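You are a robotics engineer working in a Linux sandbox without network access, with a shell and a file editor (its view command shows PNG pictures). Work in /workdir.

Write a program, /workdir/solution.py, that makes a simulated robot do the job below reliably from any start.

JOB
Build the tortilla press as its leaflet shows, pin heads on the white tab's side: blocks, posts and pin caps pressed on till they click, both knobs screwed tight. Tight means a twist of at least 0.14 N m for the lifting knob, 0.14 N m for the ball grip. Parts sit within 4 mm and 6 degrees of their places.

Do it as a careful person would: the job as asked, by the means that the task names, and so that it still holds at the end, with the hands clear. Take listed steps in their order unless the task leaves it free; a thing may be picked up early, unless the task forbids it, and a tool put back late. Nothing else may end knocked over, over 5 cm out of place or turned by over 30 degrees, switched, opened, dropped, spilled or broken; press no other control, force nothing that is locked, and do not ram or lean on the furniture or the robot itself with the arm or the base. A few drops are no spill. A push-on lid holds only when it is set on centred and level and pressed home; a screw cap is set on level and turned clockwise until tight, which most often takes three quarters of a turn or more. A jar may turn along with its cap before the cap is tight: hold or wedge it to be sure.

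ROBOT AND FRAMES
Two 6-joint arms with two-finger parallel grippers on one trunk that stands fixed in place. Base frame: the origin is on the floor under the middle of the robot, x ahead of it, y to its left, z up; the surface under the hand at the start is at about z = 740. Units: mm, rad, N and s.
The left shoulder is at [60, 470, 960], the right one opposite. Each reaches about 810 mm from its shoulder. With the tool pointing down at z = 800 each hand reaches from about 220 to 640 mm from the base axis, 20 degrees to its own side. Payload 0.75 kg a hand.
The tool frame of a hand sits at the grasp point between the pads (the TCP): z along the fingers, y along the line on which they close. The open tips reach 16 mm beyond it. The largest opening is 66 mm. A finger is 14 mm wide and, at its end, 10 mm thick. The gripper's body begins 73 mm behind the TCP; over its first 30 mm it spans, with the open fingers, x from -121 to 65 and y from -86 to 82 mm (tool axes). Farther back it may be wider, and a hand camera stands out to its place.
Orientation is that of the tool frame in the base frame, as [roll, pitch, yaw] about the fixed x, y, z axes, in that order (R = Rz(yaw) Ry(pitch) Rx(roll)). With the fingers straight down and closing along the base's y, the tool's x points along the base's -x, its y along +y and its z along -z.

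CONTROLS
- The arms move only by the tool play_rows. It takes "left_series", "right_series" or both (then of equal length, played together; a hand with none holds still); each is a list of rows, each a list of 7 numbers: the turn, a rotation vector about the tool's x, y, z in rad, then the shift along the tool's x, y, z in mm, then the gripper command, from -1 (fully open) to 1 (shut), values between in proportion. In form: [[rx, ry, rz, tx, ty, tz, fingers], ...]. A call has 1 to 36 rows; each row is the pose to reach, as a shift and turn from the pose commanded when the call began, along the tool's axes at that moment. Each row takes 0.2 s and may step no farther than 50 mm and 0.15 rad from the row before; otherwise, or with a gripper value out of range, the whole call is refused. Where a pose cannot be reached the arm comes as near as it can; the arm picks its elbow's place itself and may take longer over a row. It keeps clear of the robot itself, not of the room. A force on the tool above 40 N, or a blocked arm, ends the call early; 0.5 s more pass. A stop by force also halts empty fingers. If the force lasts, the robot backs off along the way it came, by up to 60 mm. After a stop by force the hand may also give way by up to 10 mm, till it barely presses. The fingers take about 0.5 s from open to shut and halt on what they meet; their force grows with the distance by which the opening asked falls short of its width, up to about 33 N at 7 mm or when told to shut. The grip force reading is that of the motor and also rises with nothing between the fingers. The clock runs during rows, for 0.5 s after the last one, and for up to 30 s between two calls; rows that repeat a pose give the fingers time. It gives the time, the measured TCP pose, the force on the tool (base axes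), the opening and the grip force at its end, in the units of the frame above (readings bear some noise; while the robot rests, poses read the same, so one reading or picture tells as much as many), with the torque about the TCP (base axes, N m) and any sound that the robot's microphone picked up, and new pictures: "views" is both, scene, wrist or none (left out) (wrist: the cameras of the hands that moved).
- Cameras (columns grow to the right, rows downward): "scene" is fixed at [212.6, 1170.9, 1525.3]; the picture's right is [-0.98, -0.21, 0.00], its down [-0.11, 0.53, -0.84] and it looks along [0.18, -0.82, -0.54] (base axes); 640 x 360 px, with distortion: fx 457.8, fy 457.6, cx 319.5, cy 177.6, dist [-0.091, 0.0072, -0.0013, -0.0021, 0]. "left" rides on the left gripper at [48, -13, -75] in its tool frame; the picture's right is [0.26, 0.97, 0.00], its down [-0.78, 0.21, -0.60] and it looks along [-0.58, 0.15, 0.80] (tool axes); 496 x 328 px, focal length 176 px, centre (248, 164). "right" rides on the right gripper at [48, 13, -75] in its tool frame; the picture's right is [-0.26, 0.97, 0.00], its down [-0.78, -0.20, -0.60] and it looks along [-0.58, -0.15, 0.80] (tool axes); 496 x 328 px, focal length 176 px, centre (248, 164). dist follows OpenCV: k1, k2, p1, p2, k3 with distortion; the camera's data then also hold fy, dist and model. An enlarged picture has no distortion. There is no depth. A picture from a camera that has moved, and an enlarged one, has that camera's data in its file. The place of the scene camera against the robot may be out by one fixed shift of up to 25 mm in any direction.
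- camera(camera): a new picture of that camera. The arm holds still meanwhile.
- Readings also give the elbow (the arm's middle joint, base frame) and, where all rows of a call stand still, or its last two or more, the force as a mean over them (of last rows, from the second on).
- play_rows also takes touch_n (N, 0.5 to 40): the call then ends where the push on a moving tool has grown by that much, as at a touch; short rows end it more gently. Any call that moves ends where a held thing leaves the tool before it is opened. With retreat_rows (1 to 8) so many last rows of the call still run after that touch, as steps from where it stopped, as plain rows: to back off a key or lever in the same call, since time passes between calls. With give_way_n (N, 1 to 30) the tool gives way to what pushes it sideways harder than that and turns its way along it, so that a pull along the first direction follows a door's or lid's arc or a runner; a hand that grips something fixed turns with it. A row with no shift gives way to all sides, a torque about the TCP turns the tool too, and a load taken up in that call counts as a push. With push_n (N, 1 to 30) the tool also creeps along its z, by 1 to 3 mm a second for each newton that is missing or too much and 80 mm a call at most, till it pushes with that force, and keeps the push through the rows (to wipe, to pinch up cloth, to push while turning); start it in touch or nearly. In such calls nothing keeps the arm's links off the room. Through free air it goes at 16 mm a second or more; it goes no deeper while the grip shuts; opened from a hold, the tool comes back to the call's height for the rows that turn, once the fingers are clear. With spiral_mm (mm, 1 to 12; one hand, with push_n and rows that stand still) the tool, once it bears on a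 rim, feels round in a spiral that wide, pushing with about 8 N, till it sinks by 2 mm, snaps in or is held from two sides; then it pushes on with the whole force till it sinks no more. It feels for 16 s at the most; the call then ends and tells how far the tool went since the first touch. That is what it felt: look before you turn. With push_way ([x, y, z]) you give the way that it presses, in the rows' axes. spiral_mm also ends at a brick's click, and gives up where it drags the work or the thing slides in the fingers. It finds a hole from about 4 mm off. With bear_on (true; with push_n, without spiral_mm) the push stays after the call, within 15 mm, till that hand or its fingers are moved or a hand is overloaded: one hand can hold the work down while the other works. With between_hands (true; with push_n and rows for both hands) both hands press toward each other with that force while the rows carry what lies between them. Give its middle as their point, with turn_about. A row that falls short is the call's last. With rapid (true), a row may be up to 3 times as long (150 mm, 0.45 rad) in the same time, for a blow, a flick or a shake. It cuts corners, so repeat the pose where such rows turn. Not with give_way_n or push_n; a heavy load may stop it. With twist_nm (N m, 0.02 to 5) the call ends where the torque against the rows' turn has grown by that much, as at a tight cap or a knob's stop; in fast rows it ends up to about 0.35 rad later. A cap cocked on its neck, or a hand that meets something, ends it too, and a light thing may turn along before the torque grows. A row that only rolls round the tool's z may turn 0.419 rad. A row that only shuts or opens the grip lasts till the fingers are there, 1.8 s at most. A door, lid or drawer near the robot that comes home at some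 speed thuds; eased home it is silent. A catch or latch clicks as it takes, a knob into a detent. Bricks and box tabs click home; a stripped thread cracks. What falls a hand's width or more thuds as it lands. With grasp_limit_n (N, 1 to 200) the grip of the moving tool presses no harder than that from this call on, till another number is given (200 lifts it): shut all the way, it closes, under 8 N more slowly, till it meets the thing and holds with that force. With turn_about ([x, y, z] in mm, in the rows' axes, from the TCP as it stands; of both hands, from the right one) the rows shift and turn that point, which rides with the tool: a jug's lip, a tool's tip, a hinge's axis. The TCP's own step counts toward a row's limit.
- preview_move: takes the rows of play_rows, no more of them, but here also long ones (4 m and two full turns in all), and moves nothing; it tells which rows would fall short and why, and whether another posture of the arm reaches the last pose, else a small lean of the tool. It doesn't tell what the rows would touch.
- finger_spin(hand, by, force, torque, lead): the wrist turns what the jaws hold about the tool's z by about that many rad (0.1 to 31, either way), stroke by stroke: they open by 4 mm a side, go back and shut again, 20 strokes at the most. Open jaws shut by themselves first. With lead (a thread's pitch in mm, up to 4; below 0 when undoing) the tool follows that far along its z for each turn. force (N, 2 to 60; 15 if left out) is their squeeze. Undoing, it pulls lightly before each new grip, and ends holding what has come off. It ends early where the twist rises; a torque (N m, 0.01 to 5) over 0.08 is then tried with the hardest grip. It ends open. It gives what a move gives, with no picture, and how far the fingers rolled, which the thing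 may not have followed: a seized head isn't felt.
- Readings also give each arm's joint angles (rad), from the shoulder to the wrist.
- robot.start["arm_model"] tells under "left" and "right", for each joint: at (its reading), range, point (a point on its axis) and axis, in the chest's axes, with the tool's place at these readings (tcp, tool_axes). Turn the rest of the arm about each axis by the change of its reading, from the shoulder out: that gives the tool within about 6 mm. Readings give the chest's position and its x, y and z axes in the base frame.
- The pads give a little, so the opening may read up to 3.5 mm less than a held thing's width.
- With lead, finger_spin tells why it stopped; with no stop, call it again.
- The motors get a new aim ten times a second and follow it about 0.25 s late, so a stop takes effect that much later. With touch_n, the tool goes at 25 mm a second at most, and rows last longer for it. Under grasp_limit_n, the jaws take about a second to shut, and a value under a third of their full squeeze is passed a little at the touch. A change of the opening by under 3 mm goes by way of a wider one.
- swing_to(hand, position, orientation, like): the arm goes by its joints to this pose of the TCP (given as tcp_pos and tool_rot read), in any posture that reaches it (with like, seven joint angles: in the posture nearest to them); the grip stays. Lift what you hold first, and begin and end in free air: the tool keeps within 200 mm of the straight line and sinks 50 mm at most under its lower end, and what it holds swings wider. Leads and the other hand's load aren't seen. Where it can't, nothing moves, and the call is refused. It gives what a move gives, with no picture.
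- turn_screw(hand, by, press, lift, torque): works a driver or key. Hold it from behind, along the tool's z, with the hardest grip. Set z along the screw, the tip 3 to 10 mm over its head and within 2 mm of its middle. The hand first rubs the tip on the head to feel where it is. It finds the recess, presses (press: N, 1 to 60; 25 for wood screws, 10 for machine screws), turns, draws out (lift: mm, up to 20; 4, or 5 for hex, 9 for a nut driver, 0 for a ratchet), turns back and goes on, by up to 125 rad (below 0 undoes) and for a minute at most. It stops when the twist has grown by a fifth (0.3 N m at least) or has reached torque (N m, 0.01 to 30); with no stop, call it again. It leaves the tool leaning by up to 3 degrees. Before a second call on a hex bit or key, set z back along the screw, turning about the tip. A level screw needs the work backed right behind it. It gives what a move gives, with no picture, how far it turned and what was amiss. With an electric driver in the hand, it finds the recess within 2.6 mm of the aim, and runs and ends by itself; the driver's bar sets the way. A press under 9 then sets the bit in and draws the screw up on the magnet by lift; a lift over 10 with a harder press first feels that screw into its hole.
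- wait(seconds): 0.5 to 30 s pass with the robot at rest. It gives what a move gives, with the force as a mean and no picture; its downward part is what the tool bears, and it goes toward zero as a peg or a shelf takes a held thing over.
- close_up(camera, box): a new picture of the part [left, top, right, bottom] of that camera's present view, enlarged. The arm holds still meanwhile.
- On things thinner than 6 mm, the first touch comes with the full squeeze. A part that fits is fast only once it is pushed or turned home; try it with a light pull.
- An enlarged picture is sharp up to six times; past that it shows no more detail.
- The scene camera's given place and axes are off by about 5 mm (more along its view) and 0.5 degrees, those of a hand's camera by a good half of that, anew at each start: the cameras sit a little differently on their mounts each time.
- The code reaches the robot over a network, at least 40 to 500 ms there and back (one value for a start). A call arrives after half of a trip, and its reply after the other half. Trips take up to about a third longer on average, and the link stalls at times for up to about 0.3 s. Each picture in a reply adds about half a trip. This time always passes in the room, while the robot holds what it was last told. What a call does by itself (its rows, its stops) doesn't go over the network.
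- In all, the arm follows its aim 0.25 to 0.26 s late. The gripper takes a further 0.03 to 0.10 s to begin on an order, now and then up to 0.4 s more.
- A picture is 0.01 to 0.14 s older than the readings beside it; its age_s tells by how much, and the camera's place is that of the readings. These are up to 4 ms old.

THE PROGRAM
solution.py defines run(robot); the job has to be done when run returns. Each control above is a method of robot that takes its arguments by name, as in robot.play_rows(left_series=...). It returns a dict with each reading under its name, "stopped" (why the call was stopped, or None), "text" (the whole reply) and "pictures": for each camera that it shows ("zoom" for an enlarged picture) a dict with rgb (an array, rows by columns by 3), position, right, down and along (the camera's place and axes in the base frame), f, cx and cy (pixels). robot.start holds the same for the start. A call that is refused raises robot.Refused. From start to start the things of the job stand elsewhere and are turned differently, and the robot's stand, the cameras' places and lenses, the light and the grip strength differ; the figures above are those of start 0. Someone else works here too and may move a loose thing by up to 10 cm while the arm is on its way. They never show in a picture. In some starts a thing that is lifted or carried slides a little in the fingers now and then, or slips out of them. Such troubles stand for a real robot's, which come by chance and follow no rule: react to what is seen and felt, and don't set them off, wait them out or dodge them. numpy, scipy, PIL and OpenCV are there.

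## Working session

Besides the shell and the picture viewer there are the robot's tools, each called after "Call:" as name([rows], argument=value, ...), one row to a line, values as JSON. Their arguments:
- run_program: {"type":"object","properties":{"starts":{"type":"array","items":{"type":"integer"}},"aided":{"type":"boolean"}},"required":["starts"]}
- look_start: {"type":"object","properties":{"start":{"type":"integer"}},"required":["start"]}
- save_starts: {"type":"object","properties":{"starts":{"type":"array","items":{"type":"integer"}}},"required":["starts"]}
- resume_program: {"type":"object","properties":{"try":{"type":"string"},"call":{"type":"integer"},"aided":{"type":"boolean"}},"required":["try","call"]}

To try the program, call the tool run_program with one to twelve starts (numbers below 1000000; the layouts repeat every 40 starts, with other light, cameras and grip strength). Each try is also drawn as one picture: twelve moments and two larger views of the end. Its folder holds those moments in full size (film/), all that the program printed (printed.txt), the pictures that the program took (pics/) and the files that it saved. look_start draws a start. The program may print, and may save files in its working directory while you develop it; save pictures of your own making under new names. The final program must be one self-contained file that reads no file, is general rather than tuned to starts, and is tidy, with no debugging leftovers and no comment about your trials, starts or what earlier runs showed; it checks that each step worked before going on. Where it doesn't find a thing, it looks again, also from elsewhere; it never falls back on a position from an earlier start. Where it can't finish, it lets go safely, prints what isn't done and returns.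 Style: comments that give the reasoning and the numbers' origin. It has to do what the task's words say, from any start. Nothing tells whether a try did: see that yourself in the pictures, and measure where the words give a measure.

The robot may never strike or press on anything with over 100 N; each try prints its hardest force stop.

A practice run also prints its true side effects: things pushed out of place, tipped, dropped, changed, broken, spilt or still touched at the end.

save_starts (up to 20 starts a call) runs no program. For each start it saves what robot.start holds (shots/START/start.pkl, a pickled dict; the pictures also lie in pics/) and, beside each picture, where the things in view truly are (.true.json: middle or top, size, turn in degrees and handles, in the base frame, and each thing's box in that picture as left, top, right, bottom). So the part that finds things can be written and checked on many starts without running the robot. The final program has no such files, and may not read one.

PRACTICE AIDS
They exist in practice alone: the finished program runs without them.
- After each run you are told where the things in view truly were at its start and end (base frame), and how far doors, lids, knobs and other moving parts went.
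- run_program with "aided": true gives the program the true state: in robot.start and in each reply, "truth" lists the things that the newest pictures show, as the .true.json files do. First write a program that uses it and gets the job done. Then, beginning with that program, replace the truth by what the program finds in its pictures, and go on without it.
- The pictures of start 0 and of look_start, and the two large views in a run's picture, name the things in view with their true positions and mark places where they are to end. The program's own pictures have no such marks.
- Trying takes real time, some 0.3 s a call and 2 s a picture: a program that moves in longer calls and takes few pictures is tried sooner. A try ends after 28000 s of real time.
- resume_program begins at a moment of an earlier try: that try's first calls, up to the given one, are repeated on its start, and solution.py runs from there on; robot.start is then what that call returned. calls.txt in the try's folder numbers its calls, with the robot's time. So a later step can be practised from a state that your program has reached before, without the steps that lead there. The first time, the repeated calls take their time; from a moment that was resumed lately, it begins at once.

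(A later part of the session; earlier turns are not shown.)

```bash
cd /workdir; cat src/g_plan.py
```

```text
# ----------------------------------------------------------------------------------------------
# Ways to hold the parts, and the choice among them
# ----------------------------------------------------------------------------------------------
PINCH = 10.0     # the pads take a part about this far along the fingers from the TCP
RELAY = 1.5      # what a stop on the way costs, in the measure of Arm.effort


class Grip:
    """The tool's pose in a part's frame. The fingers close along one of the part's axes. They come
    down along another, leaning by some degrees, till their lowest corner is level with a point."""

    def __init__(self, point, closing, up, lean, width, room=12.0, cost=0.0):
        R = np.array([np.cross(closing, -up), closing, -up]).T @ rot(-lean * DEG * Y)
        corner = (16 - PINCH) * np.cos(lean * DEG) + 7 * abs(np.sin(lean * DEG))
        self.pose = frame(R, point + corner * up - PINCH * R[:, 2])
        self.width, self.opening, self.cost = width, min(width + room, OPEN), cost
        self.up, self.square = up, self

    def slanted(self, degrees):
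        """The same grip with the hand leaning sideways, for a part that is out of reach otherwise.
        The part tips as the pads shut, and ends in the square grip."""
        grip = copy.copy(self)
        along = unit(np.cross(self.pose[:3, 1], self.up))
        pinch = apply(self.pose, PINCH * Z)
        lift = (self.opening / 2 + 10) * abs(np.sin(degrees * DEG)) - 1.5
        grip.pose = shift(*(pinch + lift * self.up)) @ turn(degrees * DEG * along) @ shift(*-pinch) @ self.pose
        grip.cost = self.cost + abs(degrees) / 8
        return grip


def grips_of(kind):
    """The grips with which a part can be fitted."""
    ways = {"block": [(8 * Z, Y, Z, 16), (8 * Z, X, Z, 40)],
            "post": [(32 * Z, Y, Z, 16), (48 * Z, Y, Z, 16, 12, 0.2), (32 * Z, X, Z, 40)],
            "disc": [((0, -89, 6.5), Y, Z, 15), ((0, -89, 5), X, Z, 22, 12, 1.0)],
            "plate": [((-4, 0, 23), Y, Z, 30)],
            "lever": [((30, 0, 4), Y, Z, 20), ((-10, 0, 4), Y, Z, 20, 12, 0.5), ((-50, 0, 4), Y, Z, 20, 12, 2.0)],
            "long pin": [((0, 6, -8), X, -Y, 17, 8)],
            "short pin": [((0, 6, -8), X, -Y, 17, 8)],
            "cap": [((0, 3, 11), X, -Y, 16, 8)],
            "knob": [(7 * Z, Y, Z, 24.5)],
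            "ball": [(16 * Z, Y, Z, 30)]}[kind]
    sides = (1,) if kind in ("block", "post", "knob", "ball") else (1, -1)
    grips = [Grip(point, side * closing, up, lean, *more) for point, closing, up, *more in ways for side in sides
             for lean in (0, 12, 24, 34, 42, -12, -24, -34)]
    # The camera looks towards the tool's -x, where it should see the end that has to go in.
    ahead, cost = {"plate": (-X, 1.0), "lever": (X, 1.0), "long pin": (Z, 6.0), "short pin": (Z, 6.0)}.get(kind, (X, 0))
    for grip in grips:
        grip.cost += cost * (grip.pose[:3, 0] @ ahead > 0)
    return grips


def spare_grips(kind):
    """Grips that only move a part on the table: on a pin's shank, on the lever's ends, and from all
    round on what may have fallen over. Over a table the hand can lean by 50 degrees to the camera's
    side and by 40 to the other, which is just a quarter turn. The fingertips stay 3 mm inside the
    part's faces, so that it can be set down on any of them."""
    if kind in ("lever", *PIN_LENGTH):
        ways = [(x * X + 4 * Z, Y, Z, 20) for x in (70, -75)] if kind == "lever" else [((0, 3.5, 27), X, -Y, 8)]
        return [Grip(point, side * closing, up, lean, width, cost=3.0) for point, closing, up, width in ways
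                for side in (1, -1) for lean in (0, 24, 42, -24)]
    middle, halves = {"block": (13 * Z, (20, 8, 13)), "post": (38 * Z, (20, 8, 27)), "knob": (10 * Z, (12.25, 12.25, 10)),
                      "ball": (24.5 * Z, (15, 15, 15)), "cap": (7.5 * Z, (8, 8, 7.5))}.get(kind, (None, None))
    grips = []
    for closing in () if middle is None else (X,) if kind in ROUND else (X, Y):
        for quarter, lean in itertools.product(range(4), (0, 20, 40, -20, -40)):
            grip = Grip(middle, closing, rot(quarter * np.pi / 2 * closing) @ Z, lean, 2 * closing @ halves, cost=1.0)
            across, _, along = np.abs(grip.pose[:3, :3].T)
            over = (16 - PINCH) * along + 7 * across - np.array(halves) + 3
            back = max(0, *(over / np.maximum(along, 0.3))[along > 0.3])
            grip.pose[:3, 3] = middle - (PINCH + back) * grip.pose[:3, 2]
            grips.append(grip)
    return grips


def prods_at(point, up, out, face):
    """Poses of the shut fingers that bear on a face, given by points, and reach down to a point of it."""
    backs, prods = np.arange(-8, 30, 0.5), []
    for yaw, lean in itertools.product(range(0, 360, 30), (0, 14, 28, 42, -14, -28)):
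        prod = Grip(point, rot(yaw * DEG * up) @ X, up, lean, 0, 0)
        points = apply(inv(prod.pose), face - backs[:, None, None] * out)
        inside = np.any([(piece.distance(points) < 0).any(1) for piece in hand(0).pieces], 0)
        if inside.any() and backs[inside].max() < 14:
            prod.pose = moved(prod.pose, backs[inside].max() * out)
            prods.append(prod)
    return prods


def prods_of(kind):
    """The prods on a pin's head, on the top of a block or post, and on the base's two end faces."""
    def grid(x, y, z):
        return np.array(list(itertools.product(x, y, z)))

    if kind in PIN_LENGTH:
        return prods_at(np.array([0, 5, -HEAD]), -Y, -Z, np.vstack([ring(8, 16), ring(4, 8)]) - HEAD * Z)
    if kind == "base":
        return [prod for end in (-1, 1) for y in (-58, -45, 0, 45, 58)
                for prod in prods_at(np.array([115 * end, y, 6]), Z, end * X, grid([115 * end], range(-75, 76, 3), range(2, 21, 3)))]
    top = SHAPES[kind].pieces[0].high[2]
    return prods_at(top * Z, Z, Z, grid(np.linspace(-12, 12, 9), np.linspace(-7, 7, 5), [top]))


GRIPS = {kind: grips_of(kind) for kind in SHAPES if kind not in ("base", "rest")}
ALL_GRIPS = {kind: grips + spare_grips(kind) for kind, grips in GRIPS.items()}
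PRODS = {kind: prods_of(kind) for kind in ("base", "block", "post", *PIN_LENGTH)}
# Points on the underside of the hand, no more than 45 mm apart.
UNDERSIDE = np.array([(x, y, z) for xs, ys, z in (((-35, 0, 35), (-86, -43, 0, 43, 86), -73), ((68,), (-28, 0, 28), -68),
                                                  ((-78, -121), (-26, 0, 26), -92), ((-22, 22), (-40, 0, 40), -40),
                                                  ((-121, 38), (0,), -152)) for x in xs for y in ys], float)


def awkward(arm, tools):
    """A leaning tool sees and presses less well, and a slanting grip rolls the part as it shuts."""
    cost = arm.effort(tools) + 2 * (1 + tools[..., 2, 2]) + 6 * tools[..., 2, 1] ** 2
    return np.where((tools[..., 2, 2] < -0.6) & (abs(tools[..., 2, 1]) < 0.6), cost, np.inf)


def lies_well(kind, pose):
    return abs(pose[2, 2] - LAYS[kind][0][2, 2]) < 0.3


def turned_on(kind, lay):
    """The likenesses of a part on the table. A round one that lies is only taken from above."""
    poses = likenesses(kind, lay)
    return poses[[0, 12]] if kind in ROUND and abs(lay[2, 2]) < 0.9 else poses


class Hold:
    """One hand on a part that stands in some pose."""

    def __init__(self, cost=np.inf, arm=None, grip=None, pose=None):
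        self.cost, self.arm, self.grip, self.pose = cost, arm, grip, pose


def cheapest(holds):
    return min(holds, key=lambda hold: hold.cost, default=Hold())


def best_route(first, costs, last, relay):
    """The cheapest way from a part's place to its goal with up to three stops, as (way to hold it,
    spot) for each setting down and each taking up. first, costs and last tell what each way to hold
    it costs at its place, at each spot and at the goal."""
    to_go, onward, route = [last], [], []
    for _ in range(3):
        onward.append((costs + to_go[-1][:, None]).min(0) + relay)
        to_go.append(np.minimum(last, (costs + onward[-1]).min(1)))
    way = np.argmin(first + to_go[3])
    for stops in (3, 2, 1) if np.isfinite(first[way] + to_go[3][way]) else ():
        if to_go[stops][way] < last[way]:
            spot = np.argmin(costs[way] + onward[stops - 1])
            taker = np.argmin(costs[:, spot] + to_go[stops - 1])
            route, way = route + [(way, spot), (taker, spot)], taker
    return route


class Planner:
    def __init__(self, world):
        self.world = world

    def hold(self, arm, part, grip, poses, opening, more=(), before=40 * Z):
        """Of some poses of a part, the one in which an arm holds it best by a grip. The hand must
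        also reach a place before it, from which it comes."""
        obstacles, best = self.world.obstacles(skip=[part]) + list(more), Hold()
        costs = awkward(arm, np.array([np.eye(4), shift(*before)])[:, None] @ poses @ grip.pose).max(0) + grip.cost / 2
        for k in np.argsort(costs):
            if costs[k] >= best.cost:
                break
            tools = [moved(poses[k] @ grip.pose, lift * Z) for lift in (0, 25)]
            room = min(nearest(palm(round(opening)), tool, obstacles, 14) for tool in tools)
            cost = costs[k] + ((14 - room) / 6) ** 2
            if room < 4 or cost >= best.cost:
                continue
            room = min(nearest(hand(round(opening)), tool, obstacles, 5) for tool in tools)
            sight = apply(tools[1], arm.mount.value[:3, 3]), apply(poses[k], part.shape.middle)
            hidden = any(shape.hides(apply(inv(pose), sight[1:]), apply(inv(pose), sight[0]))[0] for shape, pose in obstacles)
            # A fingertip that may graze something is a last resort.
            cost += (5 - room) / 8 + 3 * max(1 - room, 0) + hidden
            if room > -1 and cost < best.cost:
                best = Hold(cost, arm, grip, poses[k])
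        return best

    def prod(self, part, pose, arms, more=()):
        """The best way to push on a part with the shut fingers."""
        best, before = Hold(), 30 * Z - 12 * (pose[:3, 2] if part.kind in PIN_LENGTH else -Z)
        ways = [(awkward(arm, pose @ prod.pose), arm, prod) for arm in arms for prod in PRODS[part.kind]]
        for cost, arm, prod in sorted(ways, key=lambda way: way[0]):
            if cost < best.cost:
                best = cheapest([best, self.hold(arm, part, prod, pose[None], 0, more, before)])
        if best.arm is None:
            raise Trouble(f"no hand can push the {part.kind}")
        return best

    def takes(self, part):
        poses, arms, grips = likenesses(part.kind, part.pose), self.world.arms, ALL_GRIPS[part.kind]
        takes = [self.hold(arm, part, grip, poses, grip.opening) for arm in arms for grip in grips]
        if cheapest(takes).cost > 1.5 and part.holder is None:
            takes += [self.hold(arm, part, grip.slanted(degrees), poses, grip.opening)
                      for arm in arms for grip in grips for degrees in (12, -12, 22, -22)]
        return [take for take in takes if take.arm]

    def puts(self, part, goal, before):
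        # What is to be screwed on must lie along the wrist's axis.
        goals, grips = likenesses(part.kind, goal), GRIPS[part.kind][:1 if part.kind in ("knob", "ball") else None]
        puts = [self.hold(arm, part, grip, goals, grip.width + 6, before=before) for arm in self.world.arms for grip in grips]
        return [put for put in puts if put.arm]

    def plan(self, part, puts, relay):
        """What it costs to bring a part to its goal, how to take it up, how to put it down, and
        whether that is at the goal. Where no hand does well at both ends, it is put down on the way,
        where the other hand or another grip gets it; relay is what that costs."""
        takes, ways = self.takes(part), list(itertools.product(self.world.arms, ALL_GRIPS[part.kind]))
        takes = [cheapest(take for take in takes if (take.arm, take.grip.square) == way) for way in ways]
        puts = [cheapest(put for put in puts if (put.arm, put.grip) == way) for way in ways]
        first, last = np.array([take.cost for take in takes]), 2 * np.array([put.cost for put in puts])
        best = np.argmin(first + last)
        for margin in (20, 8) if first[best] + last[best] > first.min() + last.min() + relay else ():
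            lays = LAYS[part.kind][:1 if lies_well(part.kind, part.pose) else None]
            spots, costs = self.spots(part, lays, [(arm, grip.pose, grip.opening) for arm, grip in ways], margin)
            costs, checked = costs + [[grip.cost / 2] for _, grip in ways], {}
            # These costs are rough. The best route is checked, till it holds no great surprise.
            for count in range(300):
                route = best_route(first, costs, last, relay)
                for way, k in set(route) - set(checked):
                    checked[way, k] = self.stop(part, spots[k], *ways[way])
                worse = [stop for stop in route if checked[stop].cost > costs[stop] + 1 + count / 20]
                for way, k in worse:
                    costs[way, k] = checked[way, k].cost
                    costs[way] += 0.03
                if route and not worse:
                    cost = first[route[0][0]] + sum(costs[stop] + relay / 2 for stop in route) + last[route[-1][0]]
                    return cost, takes[route[0][0]], checked[route[0]], False
                if not route:
                    break
            if np.isfinite(first[best] + last[best]):
                break
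        return first[best] + last[best], takes[best], puts[best], True

    def stop(self, part, poses, arm, grip):
        """A hold at a place on the table. The hand should stay 12 mm from all else there."""
        hold = self.hold(arm, part, grip, poses, grip.opening)
        if hold.arm:
            room = gap_between(hand(round(grip.opening)), hold.pose @ grip.pose, self.world.obstacles(skip=[part]), 12)
            hold.cost += ((12 - room) / 4) ** 2 if room > 5 else np.inf
        return hold

    def aside(self, arm, shun):
        """A place for a load, held as it is now; near the hand, but not near some points. If it has
        slid up between the fingers, it is let go up to 10 mm above the table."""
        part, obstacles = arm.load, self.world.obstacles(skip=[arm.load])
        pose, opening = likenesses(part.kind, part.pose)[0], round(min(arm.gap + 12, OPEN))
        tool, lays = inv(pose) @ arm.pose, []
        for lay in LAYS[part.kind]:
            lowest = max(apply(alike @ tool, hand(opening).corners)[:, 2].min() for alike in turned_on(part.kind, lay))
            lays.append(moved(lay, np.clip(TABLE + 2 - lowest, 0, 10) * Z))
        spots, (costs,) = self.spots(part, lays, [(arm, tool, opening)])
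        places, tipped = np.array([poses[0, :3, 3] for poses in spots]), [not lies_well(part.kind, poses[0]) for poses in spots]
        costs += np.linalg.norm(places - part.middle, axis=1) / 250 + 2 * np.array(tipped)
        costs += sum(3 * (np.linalg.norm(places - point, axis=1) < reach + part.shape.reach) for point, reach in shun)
        for k in np.argsort(costs)[:min(300, np.isfinite(costs).sum())]:
            spot = spots[k][np.argmin(awkward(arm, spots[k] @ tool))]
            if gap_between(hand(opening), spot @ tool, obstacles, 10) >= 10:
                return spot @ inv(pose) @ part.pose
        raise Trouble(f"there is no room to put the {part.kind} down")

    def stroke(self, part):
        """The hold for screwing a knob, and how far the wrist can roll to either side from it. The
        fingers, 4 mm open, keep as far from the rest of the press as leaves a useful stroke."""
        grip, obstacles, best = GRIPS[part.kind][0], self.world.obstacles(skip=[part]), (Hold(), 0.0)
        step, poses = np.pi / 12, likenesses(part.kind, part.pose)
        rooms = np.array([nearest(hand(round(grip.width + 9)), moved(pose @ grip.pose, -6 * Z), obstacles, 9) for pose in poses])
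        for arm in self.world.arms:
            costs, rolls = awkward(arm, poses @ grip.pose), arm.angles(poses @ grip.pose)[:, 5]
            for k, half in itertools.product(range(24), range(1, 7)):
                span = np.arange(k - half, k + half + 1) % 24
                cost = costs[span].mean() + 4 / half + ((9 - rooms[span].min()) / 4) ** 2
                if rooms[span].min() > 1.5 and np.ptp(rolls[span]) < 4 and cost < best[0].cost:
                    best = (Hold(cost, arm, grip, poses[k]), half * step)
        if best[0].arm is None:
            raise Trouble(f"there is no room to turn the {part.kind}")
        return best

    def spots(self, part, lays, ways, margin=20):
        """Free places on the table for a part, each as the poses in which it looks the same there,
        and what each way to hold it (arm, tool in the part's frame, opening) costs at each."""
        tops, wide = self.world.tops([part], margin), self.world.tops([part], 20)
        places = np.array([(*self.world.corner + (x, y), 0) for x in range(35, 380, 25) for y in range(35, 750, 25)])
        spots, costs = [], []
        for lay in lays:
            stands = part.kind in ROUND and abs(lay[2, 2]) > 0.9
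            turns = [turn(yaw * DEG * Z) @ lay for yaw in range(0, 1 if stands else 360, 18)]
            poses = np.array([moved(pose, place) for pose in turns
                              for place in places[(tops(apply(pose, part.shape.skin[::3]) + places[:, None]) <= TABLE).all(1)]])
            poses = poses.reshape(-1, 1, 4, 4) @ inv(lay) @ turned_on(part.kind, lay)
            spots += list(poses)
            # What is dropped near an edge may fall off the table.
            risk = np.clip(1 - (poses[:, 0, :2] @ np.r_[part.shape.middle, 1] - self.world.corner).min(1) / 120, 0, 1) ** 2
            costs.append([risk + self.costs_at(arm, poses @ tool, opening, tops, wide).min(1) for arm, tool, opening in ways])
        return spots, np.hstack(costs)

    def costs_at(self, arm, tools, opening, tops, wide):
        costs = np.full(tools.shape[:2], np.inf)
        near = tools[..., 2, 2] < -0.6
        costs[near] = awkward(arm, tools[near])
        near = costs < 3
        points = np.vstack([UNDERSIDE, [(0, side * (opening / 2 + 8), 16) for side in (1, -1)]])
        points = np.swapaxes(tools[near][:, :3, :3] @ points.T + tools[near][:, :3, 3:], 1, 2)
        body = (points[:, :-2, 2] - wide(points[:, :-2], edges=False)).min(1)
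        tips = (points[:, -2:, 2] - tops(points[:, -2:], edges=False)).min(1)
        costs[near] += np.where((body > 5) & (tips > 1), np.clip(1 - body / 30, 0, 1), np.inf)
        return np.where(near, costs, np.inf)

    def end_prods(self, base):
        """For each arm, the prods on its end of the base that keep 7 mm from all else."""
        others = self.world.obstacles(skip=[base]) + [(Shape(base.shape.pieces[1:]), base.pose)]

        def clear(tool, end):
            return apply(tool, HAND_CORNERS)[:, 2].min() > 8 and all(
                gap_between(hand(0), base.pose @ moved(tool, before), others, 7) >= 7 for before in (0 * X, (12 * end, 0, 30)))

        ends = [arm.sign * np.sign(base.pose[1, 0]) for arm in self.world.arms]
        return [[prod for prod in PRODS["base"] if end * prod.pose[0, 3] > 0 and clear(prod.pose, end)] for end in ends]

    def squeeze(self, ends, way):
        """The best pair of such prods for taking the press through some poses. They should face each other."""
        rest, options = [(thing.shape, thing.pose) for thing in self.world.things if thing.root.kind == "rest"], []
        for arm, prods in zip(self.world.arms, ends):
            holds = [Hold(awkward(arm, way @ prod.pose).max(), arm, prod, way[0]) for prod in prods]
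            holds = (hold for hold in sorted(holds, key=lambda hold: hold.cost) if np.isfinite(hold.cost)
                     and all(gap_between(hand(0), tool, rest, 8) >= 8 for tool in way[1::2] @ hold.grip.pose))
            options.append(list(itertools.islice(holds, 12)))
        pairs = [(a.cost + b.cost + abs(a.grip.pose - b.grip.pose)[1, 3] / 40, (a, b)) for a, b in itertools.product(*options)]
        return next(((cost, (a, b)) for cost, (a, b) in sorted(pairs, key=lambda pair: pair[0])
                     if gap_between(hand(0), a.grip.pose, [(hand(0), b.grip.pose)], 20) >= 20), (np.inf, None))

    def slide(self, base, tasks):
        """Where the press has to stand for the first of some tasks, and if it may be for the others
        too: the prods that take it there, its poses on the way, and the parts that it would hem in.
        None if it stands well."""
        # A later task costs no more than another slide would.
        world, start, limits = self.world, base.pose, (np.inf, 11.0, 11.0)

        def worst(task, poses, errors):
            """The press ends within about 9 mm and 3 degrees of where it is meant to."""
            corners = errors * np.array([(9, 9, 3), (-9, 9, -3), (9, -9, -3), (-9, -9, 3)])
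            return np.max([task.costs(poses @ off) for off in slid(np.eye(4), corners)], 0)

        staying = [worst(task, start, 0.3) for task in tasks]
        if max(staying) < 3 and self.plan(tasks[0].part, tasks[0].puts(start), RELAY)[0] < 10:
            return None
        steps = np.array(list(itertools.product(range(-120, 61, 10), range(-280, 121, 20), range(-60, 61, 10))))
        steps = np.vstack([(0, 0, 0), steps[np.isfinite(tasks[0].costs(slid(start, steps)))]])
        poses, ends = slid(start, steps), self.end_prods(base)
        working = sum(np.minimum(np.r_[stay, worst(task, poses[1:], 1)], limit) for task, stay, limit in zip(tasks, staying, limits))
        holding = sum(np.min([awkward(arm, poses @ prod.pose) for prod in prods] + [np.full(len(poses), np.inf)], 0)
                      for arm, prods in zip(world.arms, ends))
        sliding = 3 + np.hypot(*steps.T[:2]) / 250 + np.abs(steps[:, 2]) / 40
        sliding[0] = holding[0] = 0
        # It goes straight, or sideways last, or sideways first. It should stay 12 mm from the rest and
        # 20 mm from the table's edges; loose parts can be moved out of the way.
        shares, ways = np.linspace(0, 1, 13)[:, None], {}
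        turns = [np.vstack([shares * first, first + shares * (1 - first)]) for first in np.array([(0.5,) * 3, (1, 0, 1), (0, 1, 0)])]
        rest = world.distances(world.all("rest"))
        loose = world.distances(thing for thing in world.all("ball") + world.all("cap") if not thing.holder)
        for k in 1 + np.flatnonzero(np.isfinite(working + holding)[1:]):
            options = slid(start, steps[k] * np.array(turns))
            rim = np.swapaxes(options[..., :2, :] @ PRESS_RIM.T, -1, -2)
            edges = np.minimum(rim - world.corner, world.corner + (395, 775) - rim)[..., :-3, :].min((1, 2, 3))
            costs = (np.clip(12 - rest(rim).min((1, 2)), 0, None) / 5) ** 2 + (np.clip(20 - edges, 0, None) / 5) ** 2
            costs += 2 * RELAY * (loose(rim).min((1, 2)) < 15) + [0, 0.2, 0.2]
            ways[k], sliding[k] = options[np.argmin(costs)], sliding[k] + costs.min()
        # What it takes to fetch the parts is worked out for few places, and taken to hold round each.
        best, guesses = (np.inf, None), working + sliding + holding / 2
        clearing = [cheapest(self.takes(task.part)).cost + 4 * RELAY for task in tasks]
        for tried in range(40):
            k = np.argmin(guesses)
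            if guesses[k] >= min(best[0] - tried / 3, 50):
                break
            cost, prods = self.squeeze(ends, ways[k]) if k else (0, None)
            cost, hemmed_in = cost / 2 + sliding[k], []
            for task, limit, clear in zip(tasks, limits, clearing) if np.isfinite(cost) else ():
                with base.supposed_at(poses[k]):
                    puts = task.puts(poses[k])
                    left = self.plan(task.part, puts, RELAY)[0]
                cleared = clear + 2 * cheapest(puts).cost if k else np.inf
                cost += min(left, cleared, limit)
                if cleared < left:
                    hemmed_in.append(task.part)
            if cost < best[0]:
                best = (cost, prods and (prods, ways[k], hemmed_in))
            guesses += np.clip(cost - guesses[k], 0, 8) * np.exp(-(((steps - steps[k]) / (50, 50, 30)) ** 2).sum(1))
            guesses[k] = np.inf
        if np.isinf(best[0]):
            raise Trouble("there is no room to slide the press to where the hands can work on it")
        return best[1]


def slid(pose, steps):
    """A level pose after each of some steps: x, y and a turn in degrees."""
    poses, yaw = np.tile(pose, steps.shape[:-1] + (1, 1)), yaw_of(pose) + steps[..., 2] * DEG
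    poses[..., 0, 0], poses[..., 0, 1], poses[..., 1, 0], poses[..., 1, 1] = np.cos(yaw), -np.sin(yaw), np.sin(yaw), np.cos(yaw)
    poses[..., :2, 3] += steps[..., :2]
    return poses


# Points round the base's board, and last on the tab, which may hang over the table's edge.
PRESS_RIM = np.array([(x, y, 0, 1) for x in np.linspace(-115, 115, 13) for y in np.linspace(-75, 75, 9)
                      if abs(x) == 115 or abs(y) == 75] + [(x, -97, 0, 1) for x in (-11, 0, 11)])


def seated(thing):
    """A part's pose on the press once plate and lever lie straight."""
    if thing.kind in HINGED:
        return HINGED[thing.kind].seat
    return seated(thing.holder) @ thing.place.value if thing.holder else np.eye(4)


class Capping:
    """A pin slides freely in its holes, so one hand has to back its head while the other presses
    the cap on. These are the pairs of poses, on the press, in which the two hands keep clear of
    the press and of each other."""

    def __init__(self, planner, pin, cap):
        self.planner, self.part = planner, cap
        press = [(thing.shape, seated(thing)) for thing in planner.world.things if thing.root is pin.root and thing is not pin]

        def clear(tool, opening, room):
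            return (gap_between(hand(opening), tool, press, room) >= room and gap_between(palm(opening), tool, press, 6) >= 6
                    and apply(tool, HAND_CORNERS)[:, 2].min() > 5)

        self.holds = [(grip, seat) for seat in likenesses("cap", CAP_SEATS[pin.kind])[[0, 1, -1]] for grip in GRIPS["cap"]
                      if clear(seat @ grip.pose, 21, 1.5)]
        stops = [PIN_SEATS[pin.kind] @ prod.pose for prod in PRODS[pin.kind]]
        self.stops = np.array([tool for tool in stops if clear(tool, 0, 3)])
        self.apart = np.array([[gap_between(hand(0), stop, [(hand(21), seat @ grip.pose)], 9) >= 9 for stop in self.stops]
                               for grip, seat in self.holds])

    def ways(self, poses):
        """For poses of the press: each arm, grip and seat for the cap, with its costs. Both hands
        come from above and from the pin's ends."""
        def costs(arm, tool, out):
            return np.maximum(awkward(arm, poses @ tool), awkward(arm, poses @ moved(tool, (0, out, 30))))

        for arm in self.planner.world.arms:
            backing = np.array([costs(self.planner.world.other(arm), stop, -12) for stop in self.stops])
            for (grip, seat), apart in zip(self.holds, self.apart):
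                yield arm, grip, seat, 2 * costs(arm, seat @ grip.pose, 17) + backing[apart].min(0, initial=np.inf)

    def costs(self, poses):
        return np.min([costs for *_, costs in self.ways(poses)], 0)

    def puts(self, pose):
        return [Hold(cost / 2, arm, grip, pose @ seat) for arm, grip, seat, cost in self.ways(pose)
                if np.isfinite(cost) and self.planner.hold(arm, self.part, grip, (pose @ seat)[None], 21).arm]


class Crowning:
    """The same for the ball grip, which takes one hand."""
    SEAT = LEVER_SEAT @ shift(*LEVER_STUD)

    def __init__(self, planner, ball):
        self.planner, self.part = planner, ball

    def costs(self, poses):
        tools = poses[..., None, :, :] @ likenesses("ball", self.SEAT)[::3] @ GRIPS["ball"][0].pose
        return 2 * np.min([awkward(arm, tools).min(-1) for arm in self.planner.world.arms], 0)

    def puts(self, pose):
        return self.planner.puts(self.part, pose @ self.SEAT, 40 * Z)
```

```bash
cd /workdir; cat src/i_find.py; cat dev/harness.py
```

```text
# ----------------------------------------------------------------------------------------------
# Finding things anywhere on the table
# ----------------------------------------------------------------------------------------------
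# The kit, from large to small: what is found hides its colours from the search for the next.
KIT = ["base", "plate", "disc", "rest", "lever", "post", "post", "block", "block", "ball", "knob"]
# The rest has a groove for each pin and a hollow for each cap.
ON_REST = [("long pin", (-51, -33, 18)), ("short pin", (-17, -33, 18)), ("cap", (17, -7.5, 17)), ("cap", (51, -7.5, 17))]
# Where the cameras are aimed, from the table's corner. A picture shows a band of about 250 x 600 mm.
STATIONS = [(100, 140), (320, 140), (320, 360), (320, 630), (100, 630), (135, 360)]


class Ground:
    """The colours that a camera sees, drawn as a map of the table's plane with 1 mm to a cell.
    Beyond it lie the floor and the neighbouring kit."""
    SIZE = (532, 788)

    def __init__(self, arm, pictures):
        self.eye, self.corner = arm.eye[:3, 3], arm.corner.copy()
        cells = np.stack(np.mgrid[:self.SIZE[0], :self.SIZE[1]], -1) + self.corner
        seen = apply(inv(arm.eye), np.dstack([cells, np.full(self.SIZE, TABLE)]))
        self.open, self.looks = np.zeros(self.SIZE, bool), {look: np.zeros(self.SIZE, np.float32) for look in LOOKS}
        for picture in pictures:
            pixels = picture.project(seen)
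            inside = picture.inside(pixels) & (seen[..., 2] > 0)
            self.open |= inside
            for look, image in self.looks.items():
                image[inside] = picture.sample(picture.looks(look), pixels)[inside]
        # The fingers are grown by 4 mm, since their shape is only known well near the tips.
        coarse = apply(arm.mount.value, seen[::4, ::4].reshape(-1, 3))
        hidden = Shape(finger_pieces(arm.gap), margin=4).hides(coarse, arm.mount.value[:3, 3])
        self.open &= ~np.kron(hidden.reshape(seen[::4, ::4].shape[:2]), np.ones((4, 4), bool))

    def shadows(self, shape, pose):
        """The outline of each piece on the map (as column, row) and its colour, the lowest first."""
        found = []
        for piece in shape.pieces:
            corners = apply(pose, piece.corners)
            flat = self.eye + (corners - self.eye) * (self.eye[2] - TABLE) / (self.eye[2] - corners[:, 2:])
            outline = cv2.convexHull(np.float32(flat[:, :2] - self.corner))[:, 0, ::-1]
            found.append((corners[:, 2].max(), outline, piece.radius, piece.colour or "steel"))
        return [entry[1:] for entry in sorted(found, key=lambda entry: entry[0])]

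    def evidence(self, look, things):
        """From -1 to 1: how far each cell speaks for a new piece of that look. A part may have
        fallen onto the press, so that only takes away its own colours."""
        taken = np.uint8(~self.open)
        for thing in things:
            for outline, _, colour in self.shadows(thing.shape, thing.pose):
                if thing.root.kind != "base" or set(LOOKS[colour]) & set(LOOKS[look]) or look == "wood":
                    cv2.fillConvexPoly(taken, np.int32(outline), 1)
        return (2 * self.looks[look] - 1) * (cv2.dilate(taken, np.ones((7, 7))) == 0)

    def stands(self, cell, lay, shape, things):
        """Where a thing stands whose middle shows at a cell: on the press's plate or deck, or on the table."""
        middle, sight = apply(lay, shape.middle), np.r_[cell + self.corner, TABLE] - self.eye
        for level in (FEET + DECK + 20, FEET + DECK, 0):
            point = self.eye + sight * (middle[2] + level - self.eye[2]) / sight[2]
            under = np.array([[*point[:2], TABLE + level - 3]])
            if not level or shape.reach < 120 and any(thing.shape.distance(apply(inv(thing.pose), under)) < 0 for thing in things
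                                                      if thing.kind in ("base", "plate")):
                return point - middle

    def proposals(self, shape, lays, period, things):
        """Places where a shape covers its own colours and has others round it, the best first, each
        with the poses that suit it. The outline is tried in all turns round the thickest patches of
        its colour. The score is 1.5 at best; a part that is half hidden still gets 0.55."""
        cell = int(np.clip(shape.reach / 20, 1, 4))
        half, slack = int((1.6 * shape.reach + 8) / cell), int((0.4 * shape.reach + 10) / cell)
        main, maps = shape.pieces[0].colour or "steel", {}
        for look in {piece.colour or "steel" for piece in shape.pieces}:
            small = cv2.resize(self.evidence(look, things), None, fx=1 / cell, fy=1 / cell, interpolation=cv2.INTER_AREA)
            maps[look] = np.pad(small, half + slack)
        heat = cv2.GaussianBlur(np.maximum(maps[main], 0), (0, 0), 0.4 * shape.reach / cell)
        heat, found = np.ascontiguousarray(heat[half + slack:-half - slack, half + slack:-half - slack]), []
        for _ in range(6):
            row, column = np.unravel_index(np.argmax(heat), heat.shape)
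            if heat[row, column] < 0.04:
                break
            cv2.circle(heat, (int(column), int(row)), int(1.5 * slack), 0, -1)
            seed, size = cell * np.array([row, column]), 2 * (half + slack) + 1
            for lay in lays:
                place, tries = self.stands(seed, lay, shape, things), []
                upright = abs(lay[2, 2]) > 0.9
                for yaw in np.arange(0, period if upright else 2 * np.pi, min(10 / shape.reach, 0.3)):
                    pose = moved(turn(yaw * Z) @ lay, place)
                    score = sum(cv2.matchTemplate(maps[look][row:row + size, column:column + size], weights, cv2.TM_CCORR)
                                for look, weights in self.template(shape, pose, seed, cell, half, main).items())
                    best = np.unravel_index(np.argmax(score), score.shape)
                    scale = 1 - (apply(pose, shape.middle)[2] - TABLE) / (self.eye[2] - TABLE)
                    tries.append((score[best], moved(pose, np.r_[scale * cell * (np.array(best) - slack), 0])))
                found += [entry for entry in tries if entry[0] > 0.55]
        places = []
        for _, pose in sorted(found, key=lambda entry: -entry[0]):
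            poses = next((poses for poses in places
                          if np.linalg.norm(apply(pose, shape.middle) - apply(poses[0], shape.middle)) < shape.reach / 2), None)
            if poses is None:
                places.append([pose])
            elif all(np.linalg.norm(rotvec(inv(other) @ pose)) > (0.5 if period <= np.pi else 1.0) for other in poses):
                poses.append(pose)
        return places

    def template(self, shape, pose, seed, cell, half, main):
        """Weights by look: they add up to 1 inside the outline, and to -0.5 in a band round it."""
        labels, looks = np.zeros((2 * half + 1,) * 2, np.uint8), [None, main]
        for outline, radius, colour in self.shadows(shape, pose):
            looks += [colour] * (colour not in looks)
            outline = np.int32(16 * ((outline - seed[::-1]) / cell + half))
            cv2.fillConvexPoly(labels, outline, looks.index(colour), shift=4)
        band = (cv2.dilate(labels, np.ones((2 * (5 // cell) + 3,) * 2)) > 0) & (labels == 0)
        weights = {look: np.float32((labels == k) / np.count_nonzero(labels)) for k, look in enumerate(looks) if k}
        weights[main] -= np.float32(band / (2 * band.sum()))
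        return weights


class Finder:
    def __init__(self, world):
        self.world = world
        self.missing = [Thing(world.belief, kind, np.eye(4), np.eye(6)) for kind in KIT]
        self.riders = [Thing(world.belief, kind, shift(*place) @ ACROSS, spread_of([0.7, 0.7, 1.5], [1.5, 1, 0.1]))
                       for kind, place in ON_REST]
        for part in self.riders:
            part.holder = self.missing[KIT.index("rest")]
        self.base, self.ready, self.hints = self.missing[0], [], {}

    def survey(self):
        """The base is large and its edges are straight, so it tells each camera how it is tilted.
        That comes first; then the table's edges can be measured, and the small parts placed."""
        world, (left, right) = self.world, self.world.arms
        for y in (130, 280, -20):
            if self.base in self.missing and world.overlook((390, y, TABLE), 330, [left]):
                self.get_ready(left)
                self.find_corner(left)
                self.scan(left, [self.base])
        if self.base in self.missing:
            raise Trouble("the base can't be found")
        if right not in self.ready:
            self.find_corner(left)
            self.scan(left, self.missing)
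            world.overlook((*world.corner + (110, 170), TABLE), 330, [right])
            self.get_ready(right)
            world.see(right, self.base)
            self.scan(right, self.missing)
            self.find_corner(right, axes=[1])
        self.search()

    def get_ready(self, arm):
        if arm not in self.ready:
            arm.tint = table_tint(arm.shoot().rgb)
            self.world.find_fingers(arm)
            self.ready.append(arm)

    def find_corner(self, arm, axes=(0, 1)):
        """The table's corner is where the quarter plane begins that holds most of the table's colour
        and least of others. The parts hide much of the table, so other colours count for less."""
        picture, cells = arm.shoot(), np.stack(np.mgrid[560:120:-3, 400:-420:-3], -1)
        seen = apply(inv(arm.eye), np.dstack([cells, np.full(cells.shape[:2], TABLE)]))
        pixels = picture.project(seen)
        votes = (picture.sample(picture.looks("table"), pixels) - 0.25) * picture.inside(pixels) * (seen[..., 2] > 0)
        votes *= picture.sample(picture.looks("black"), pixels) < 0.5
        best = np.argmax(votes.cumsum(0).cumsum(1))
        self.world.corner[list(axes)] = cells.reshape(-1, 2)[best, list(axes)]

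    def lose(self, thing):
        """A thing is not where it was; it takes along what rides on it."""
        thing.ride_on(None)
        self.riders += [part for part in self.world.things if part.root is thing and part is not thing]
        self.world.things = [other for other in self.world.things if other.root is not thing]
        self.missing.append(thing)
        self.hints[thing] = thing.middle

    def search(self, fallen=False):
        """Looks for all that is missing: where it was last or nearly seen, then all over the table,
        then from other sides, and at last for parts that lie askew."""
        world = self.world
        for count, (heading, step) in enumerate([(0, 0), (50, 45), (-50, -45)]):
            places = [(self.hints[thing][:2], 260, heading + more)
                      for thing in self.missing if thing in self.hints for more in (0, 90)]
            places += [(world.corner + station + (step / 2, step), 330, heading) for station in STATIONS]
            for place, distance, turned in places:
                arm = self.missing and world.overlook((*place, TABLE), distance, world.arms, turned)
                if arm:
                    self.scan(arm, self.missing, fallen or count > 0, count > 1)
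        if self.missing:
            raise Trouble("can't find the " + ", ".join(thing.kind for thing in self.missing))

    def outfit(self, thing):
        """A thing's shape with all that rides on it."""
        shape = thing.shape
        for part in self.riders:
            if part.root is thing:
                shape = shape.joined(part.shape, inv(thing.pose) @ part.pose)
        return shape

    def scan(self, arm, things, fallen=False, leaning=False):
        """Looks for some things from where the hand is."""
        pictures = [arm.enlarge(np.array([left * arm.lens.width, 0]), 0.5) for left in (0, 0.25, 0.5)] if things else []
        ground, failed = None, set()
        for thing in list(things):
            if thing.kind in failed:
                continue
            # Each find tells more of where the camera is, so the map is drawn anew.
            ground, shape = ground or Ground(arm, pictures), self.outfit(thing)
            period = 0.01 if thing.kind in ROUND else np.pi if thing.kind in ("block", "post") else 2 * np.pi
            places = ground.proposals(shape, LAYS[thing.kind][:None if fallen else 1], period, self.world.things)
            if any(self.confirm(arm, thing, shape, poses[:6 if fallen else 3], leaning) for poses in places[:3]):
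                ground = None
            else:
                failed.add(thing.kind)

    def confirm(self, arm, thing, shape, poses, leaning):
        """Takes a close look at one place, where a thing may lie in any of these poses. Colours
        hardly tell one end from the other, so its dowels, stud or tab have to. A plain box needs
        more support, since the floor's boards and the leaflet's lines give it some."""
        # Plate and lever may lie askew on the base, so the base is told by its own edges.
        riders = [part for part in self.riders if part.root is thing]
        shape, hiding = (thing.shape, riders) if thing is self.base else (shape, [])
        world, guesses, middle = self.world, [], shift(*shape.middle)

        def put(pose, shifts):
            thing.place.reset(pose, 0 * np.eye(6))
            thing.loosen([shifts, shifts, 6 if leaning else 0.5], [10, 10, 6] if leaning else [0.3, 0.3, 5])

        for pose in poses:
            put(pose, 4)
            guesses.append((pose, world.expect(arm, thing)[2]))
        k, fit = world.best_of(arm, thing, shape, arm.shoot(apply(poses[0], shape.corners), 14), guesses, hiding)
        plain, pose = thing.kind in ("block", "post"), arm.eye @ fit.pose
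        if fit.support < least_support(thing.kind) or (apply(pose, shape.middle)[:2] < world.corner + 3).any():
            return False
        self.hints[thing] = apply(pose, shape.pieces[0].middle)
        if fit.support < 0.68 if plain else fit.details < 0.35 and thing.kind not in ROUND:
            return False
        # It lies flat on what it lies on; what the picture says otherwise is an error of the arm.
        step = difference(poses[k] @ middle, pose @ middle)
        level = frame(rot(step[5] * Z) @ poses[k][:3, :3], apply(poses[k], shape.middle) + step[:3] * [1, 1, 0])
        put(level @ inv(middle), 15)
        world.things += [thing] + riders
        if not world.see(arm, thing, start=pose):
            del world.things[-1 - len(riders):]
            return False
        self.missing.remove(thing)
        self.riders = [part for part in self.riders if part not in riders]
        return True
"""Development harness: loads src/ as module prog, traces it, and keeps checkpoints."""
import sys,os,types,time,pickle,glob,functools,traceback
sys.path[:0]=['/workdir/dev','/workdir']
import numpy as np, cv2, load
cv2.setNumThreads(1)
np.set_printoptions(precision=2,suppress=True,linewidth=220)
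P=types.ModuleType('prog'); sys.modules['prog']=P; load.load(P.__dict__)
S=types.SimpleNamespace(n=0,clock=0,log=None,truth={},now=[],world=None,depth=0,fits=[],t0=time.time())
def log(*a):
    if S.log is None: S.log=open('trace.txt','w',buffering=1)
    print(f'{S.n:4d} {S.clock:6.1f} '+' '*S.depth+' '.join(str(x) for x in a),file=S.log)
class Proxy:
    def __init__(s,robot): s.r=robot; s.start=robot.start; s.Refused=robot.Refused; s.take(robot.start)
    def take(s,r):
        S.clock=r.get('clock',S.clock)
        if r.get('truth'):
            S.now=r['truth']
            held=[a.held.kind for a in S.world.arms if a.held] if S.world else []
            for t in r['truth']:
                key=t['name'],tuple(t['centre']); old=S.truth.get(key)
                if S.world and t['name'] in NAMES and NAMES[t['name']] not in held and (old is None and any(k[0]==key[0] for k in S.truth) or old and old['tilt']!=t['tilt']):
                    log('   truth',NAMES[t['name']],t['centre'],t['yaw'],t['tilt'],t['foot_top_z'])
                S.truth[key]=t
    def __getattr__(s,name):
        f=getattr(s.r,name)
        def call(**k):
            S.n+=1; r=f(**k); s.take(r)
            extra=[l for l in r['text'].split('\n') if l and not l.startswith(('left_','right_','clock','chest','truth','left joints allow','right joints allow'))] if 'clock' in r else []
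            if extra or name not in('play_rows','close_up'): log('  >',name,{a:b for a,b in k.items() if 'series' not in a},' | '.join(extra)[:400])
            return r
        return call
def overlay(pic,shape,poses,blockers):
    im=pic.rgb.copy()
    for pose,col in zip(poses,[(255,0,255),(0,255,0)]):
        o=P.Outline(pic,shape,pose,blockers,spacing=4 if col[0]==0 else 9,most=1500)
        for (u,v) in o.pixels: cv2.circle(im,(int(u*16),int(v*16)),10,col,-1,cv2.LINE_AA,4)
    return im
def kind_of(shape): return next((k for k,v in P.SHAPES.items() if v is shape),None) or next((t.kind for t in S.world.things if t.shape is shape),'fingers')
def trace_fits():
    enl=P.Arm.enlarge
    def enl2(self,*a,**k):
        p=enl(self,*a,**k); p.n=S.n; p.tint=self.tint; p.side=self.side; return p
    P.Arm.enlarge=enl2
    init=P.Fit.__init__
    def init2(self,pictures,shape,guess,spread,blockers=(),*a,**k):
        init(self,pictures,shape,guess,spread,blockers,*a,**k); self.args=(pictures,shape,guess,spread,blockers); S.last=self
    P.Fit.__init__=init2
    def report(f,found,what):
        pics,shape,guess,spread,bl=f.args; kind=what.kind if what else 'fingers'; d=P.own_difference(guess,f.pose)
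        log(f'fit {kind} {found} sup {f.support:.2f} sur {f.surprise:.1f} det {f.details:.2f} n {f.count} d {d[:3].round(1)} {(d[3:]/P.DEG).round(1)} sd {np.sqrt(np.diag(f.spread))[:3]} {(np.sqrt(np.diag(f.spread))[3:]/P.DEG).round(1)}')
        os.makedirs('ov',exist_ok=True)
        for p in pics: cv2.imwrite(f'ov/{p.n:04d}_{kind.replace(" ","")}.jpg',overlay(p,shape,[guess,f.pose],bl)[...,::-1])
        S.fits.append(dict(kind=kind,pics=[(p.n,p.tint,p.side) for p in pics],guess=guess,pose=f.pose,spread=spread,found=found,support=f.support,gap=[a.gap for a in S.world.arms if a.side==pics[0].side][0],bl=[(kind_of(s),T) for s,T in bl[:1]]+[(kind_of(s),T) for s,T in bl[1:] if kind_of(s)!='fingers']))
    for name in ('see','find_fingers','best_of'):
        def wrap(f,name):
            def g(self,*a,**k):
                S.last=None; r=f(self,*a,**k); what=a[1] if len(a)>1 else None
                if name=='best_of': report(r[1],f'best {r[0]}/{len(a[4])}',what)
                elif S.last: report(S.last,'ok' if r else 'FAIL',what)
                return r
            return g
        setattr(P.World,name,wrap(getattr(P.World,name),name))
def short(x):
    if isinstance(x,P.Arm): return x.side
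    if isinstance(x,P.Thing): return f'{x.kind}{x.place.slot.start//6}'
    if isinstance(x,np.ndarray) and x.shape==(4,4): return f'{x[:3,3].round(1)}z{x[:3,2].round(2)}'
    if isinstance(x,(float,np.floating)): return f'{x:.2f}'
    if isinstance(x,(list,tuple)): return '('+' '.join(short(v) for v in x[:4])+')'
    if isinstance(x,(int,str,bool,np.bool_,np.ndarray)) or x is None: return str(x)
    return type(x).__name__
def trace(cls,*names):
    for name in names:
        if not hasattr(cls,name): continue
        def wrap(f,name):
            def g(self,*a,**k):
                log(name,short(self) if isinstance(self,P.Arm) else '',*map(short,a),*[f'{x}={short(y)}' for x,y in k.items()]); S.depth+=1
                try: r=f(self,*a,**k)
                except Exception as e: log('!!',repr(e)[:200],'' if isinstance(e,P.Trouble) else traceback.format_exc(limit=-3)); raise
                finally: S.depth-=1
                if r is not None and r is not True: log(' =',short(r))
                return r
            return g
        setattr(cls,name,wrap(getattr(cls,name),name))
def trace_close_in():
    f=P.Arm.close_in; m=P.Arm.miss
    def miss(self,*a):
        r=m(self,*a); S.misses.append(r); return r
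    def g(self,goal,*a,**k):
        S.misses=[]; r=f(self,goal,*a,**k)
        log('close_in',self.side,short(goal),r,' '.join(f'{np.linalg.norm(np.cross(x[:3],a[0])):.1f}/{x[:3]@a[0]:.1f}/{np.linalg.norm(x[3:])/P.DEG:.1f}' for x in S.misses),S.misses[-1][:3].round(1) if S.misses else '','trim',(self.trims[self.ways,range(6)]*1000).round(0),'F',self.force); return r
    S.misses=[]; P.Arm.miss=miss; P.Arm.close_in=g
NAMES={'press base':'base','hinge block':'block','lever post':'post','pressing disc':'disc','top plate':'plate','press lever':'lever','long pin':'long pin','short pin':'short pin','pin cap':'cap','lifting knob':'knob','ball grip':'ball','pin rest':'rest'}
def true_pose(t):
    kind=NAMES[t['name']]; s=P.SHAPES[kind]; R=P.rot(t['yaw']*P.DEG*P.Z); c=np.array(t['centre'],float)
    if t['tilt']>45: R=R@P.rot(np.pi/2*P.X)
    lo=np.min([p.low for p in s.pieces],0); hi=np.max([p.high for p in s.pieces],0)
    T=P.frame(R,c-R@((lo+hi)/2))
    if t['tilt']<3 and t['foot_top_z'][0]<742: T[2,3]=742 if kind=='base' else 740
    return kind,T
def cheat(J,start):
    """things from the saved truth of this start"""
    import json
    d={}; w,F=J.world,J.finder
    for c in ('scene','left','right'):
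        for t in json.load(open(f'/workdir/shots/{start}/pics/000_{c}.true.json'))['things']: d[t['name'],tuple(t['centre'])]=t
    d.update(S.truth)
    for t in d.values():
        if t['name'] in NAMES and NAMES[t['name']] in P.KIT:
            kind,T=true_pose(t); thing=next(x for x in F.missing if x.kind==kind); F.missing.remove(thing); w.things.append(thing)
            thing.place.reset(T,P.carried(P.spread_of([2,2,.4],[.2,.2,2]),P.frame(T[:3,:3])))
    w.things+=F.riders; F.riders=[]; assert not F.missing,[x.kind for x in F.missing]
def start_no(): return int(os.getcwd().rsplit('start',1)[1].split('_')[0])
def finish():
    pickle.dump(S.fits,open('fits.pkl','wb')); pickle.dump(getattr(S,'moves',[]),open('moves.pkl','wb')); print('calls',S.n,'clock',S.clock,'real',round(time.time()-S.t0),'cpu',round(time.process_time()))
def checkpoint(obj,name=''):
    w=S.world; r=w.link.robot; rep=w.link.reply; w.link.robot=None; w.link.reply=None
    pickle.dump(obj,open(f'ck_{S.n}.pkl','wb')); w.link.robot=r; w.link.reply=rep; log('== checkpoint',S.n,name)
def restore(robot,run,n):
    obj=pickle.load(open(f'/workdir/runs/{run}/ck_{n}.pkl','rb')); w=S.world=getattr(obj,'world',obj)
    w.link.robot=Proxy(robot); w.link.reply=robot.start; S.n=n; return obj
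def snap(arm,name,points=None,margin=30):
    p=arm.shoot(points,margin); os.makedirs('ov',exist_ok=True); cv2.imwrite(f'ov/{S.n:04d}_{name}.jpg',p.rgb[...,::-1]); return p
def truth(*kinds):
    return [(NAMES[t['name']],t['centre'],t['yaw'],t['tilt'],t['foot_top_z'],{k:v for k,v in t.items() if k not in('name','centre','yaw','tilt','foot_top_z','size','box')}) for t in S.now if NAMES.get(t['name']) in kinds]
def state(arm):
    c=arm.angles(arm.command); f=arm.angles(arm.felt_command); r=arm.link.reply
    return f"F {arm.force.round(1)} inst {r[arm.side+'_wrist_force']} T {r[arm.side+'_torque']} cmd-q-sag {((c-arm.q-P.Posture(arm,arm.q).sag())*1000).round(0)} felt-cmd {((f-c)*1000).round(0)} gap {arm.gap}"
def off(f):
    return f'miss {f.miss().round(1)} turn {(P.own_difference(f.host.pose@f.seat,f.part.pose)[3:]/P.DEG).round(1)}'
def lies(part):
    h=P.HINGED.get(part.kind) or P.Hinged(P.DISC_SEAT,0*P.X,-89*P.Y,0)
    def f(T): return f'hole {(P.apply(P.inv(h.seat)@T,h.hole)-h.hole)[:2].round(1)} tail {(P.apply(P.inv(h.seat)@T,h.tail)-h.tail)[:2].round(1)}'
    t={NAMES[x['name']]:true_pose(x)[1] for x in S.now if NAMES.get(x['name']) in (part.kind,'base')}
    return f(part.place.value)+(' TRUE '+f(P.inv(t['base'])@t[part.kind]) if len(t)==2 else '')
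def trace_all():
    trace_fits(); trace_close_in(); trace(P.World,'travel','overlook'); trace(P.Hands,'grasp','let_go','set_down','enter','line_up','lay_down','centre','move_aside','reach','screw','withdraw'); trace(P.Job,'thread','push_home','slide_press','straighten','recover','look_again','review','press_again')
    trace(P.Finder,'search','lose'); trace(P.Planner,'stroke','slide')
    S.moves=[]; play=P.Arm.play
    def play2(self,poses,**k):
        q0=self.q; c=self.angles(np.array([self.command]+self.rows(poses))); r=play(self,poses,**k)
        S.moves.append(dict(n=S.n,side=self.side,q0=q0,q=self.q,cmd=c,load=self.load and self.load.kind,ok=r,opt=k,F=self.force,strain=self.strain,by=sys._getframe(1).f_code.co_name)); return r
    P.Arm.play=play2
    g=P.Arm.glide
    def glide(self,goal,*a,**k):
        r=g(self,goal,*a,**k); f=self.fitting
        log('glide',self.side,short(goal),'left',P.difference(self.pose,goal)[:3].round(1),'F',self.force,off(f) if f and f.part is self.held else ''); return r
    P.Arm.glide=glide
    lp=P.Link.play
    def lplay(self,moves,**k):
        r=lp(self,moves,**k); by=[x.name for x in traceback.extract_stack()]
        if len(moves)>1: log('both',[(a.side,a.force,a.pose[:3,3].round(1)) for a in moves],*[off(a.fitting) for a in moves if a.held])
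        elif 'tighten' in by or 'roll' in by:
            a=next(iter(moves)); log('roll q6',round(a.q[5],3),'cmd',round(a.angles(a.command)[5],3),'twist',round(a.twist,2),'gap',a.gap,'z',a.pose[2,3].round(1),'F',a.force)
        return r
    P.Link.play=lplay
    lv=P.Hands.inspect
    def inspect(self,arm,part,pose): lv(self,arm,part,pose); log('left',part.kind,lies(part))
    P.Hands.inspect=inspect
    rv=P.Job.review
    def review(self):
        r=rv(self); log('reviewed',*[k+' '+lies(self.fitted(k)) for k in P.HINGED if self.fitted(k)],'base',self.base.pose[:2,3].round(1),round(P.yaw_of(self.base.pose)/P.DEG,1)); return r
    P.Job.review=review
    hs=P.Hands.slide
    def slide(self,base,prods,way):
        log('SLIDE to',way[-1][:2,3].round(1),round(P.yaw_of(way[-1])/P.DEG,1),'via',way[12][:2,3].round(1),[(p.arm.side,p.grip.pose[:3,3].round(),p.grip.pose[:3,2].round(2),round(p.cost,1)) for p in prods]); hs(self,base,prods,way)
    P.Hands.slide=slide
    sf=P.Arm.set_fingers
    def set_fingers(self,o,*a,**k): sf(self,o,*a,**k); log('fingers',self.side,round(o,1),'gap',self.gap)
    P.Arm.set_fingers=set_fingers
    pl=P.Planner.plan
    def plan(self,part,*a,**k):
        t=time.process_time(); r0=pl(self,part,*a,**k); r=r0[1:]; lean=lambda h:round(np.arccos(min(1,-(h.pose@h.grip.pose)[2,2]))/P.DEG)
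        if np.isinf(r0[0]): log('plan',short(part),'inf'); return r0
        log('plan',short(part),f'{r0[0]:.1f}',r[0].arm.side,'width',r[0].grip.width,'slant'*(r[0].grip is not r[0].grip.square),f'{r[0].cost:.1f}/{lean(r[0])} > {r[1].cost:.1f}/{lean(r[1])}',short(r[1].pose),r[2],f'cpu {time.process_time()-t:.1f}'); return r0
    P.Planner.plan=plan
    for name in ('survey','upright','disc','plate','pin','knob','lever','cap','finish'):
        def wrap(f,name):
            def g(self,*a):
                log('#### step',name,*a)
                try: f(self,*a)
                except Exception as e: log('#### TROUBLE',repr(e),' < '.join(f'{x.name}:{x.lineno}' for x in traceback.extract_tb(e.__traceback__)[::-1] if 'src' in x.filename)); raise
                if name=='survey': log('corner',self.world.corner); errors()
            return g
        setattr(P.Job,name,wrap(getattr(P.Job,name),name))
    ji=P.Job.__init__
    def jinit(self,r): ji(self,r); S.job=self; S.world=self.world
    P.Job.__init__=jinit
    cf=P.Finder.confirm
    def confirm(self,arm,thing,*a):
        r=cf(self,arm,thing,*a)
        if r: log('FOUND',thing.kind,thing.middle.round(1),short(thing.pose),'yaw',round(P.yaw_of(thing.pose)/P.DEG,1))
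        return r
    P.Finder.confirm=confirm
def errors():
    for t in S.world.things:
        c=[true_pose(x)[1] for x in S.truth.values() if NAMES.get(x['name'])==t.kind]
        if c and t.holder is None:
            T=min(c,key=lambda T:np.linalg.norm(T[:3,3]-t.pose[:3,3])); log('  error',t.kind,(t.pose[:3,3]-T[:3,3]).round(1),round(P.wrap(P.yaw_of(t.pose)-P.yaw_of(T),np.pi)/P.DEG,1))
```

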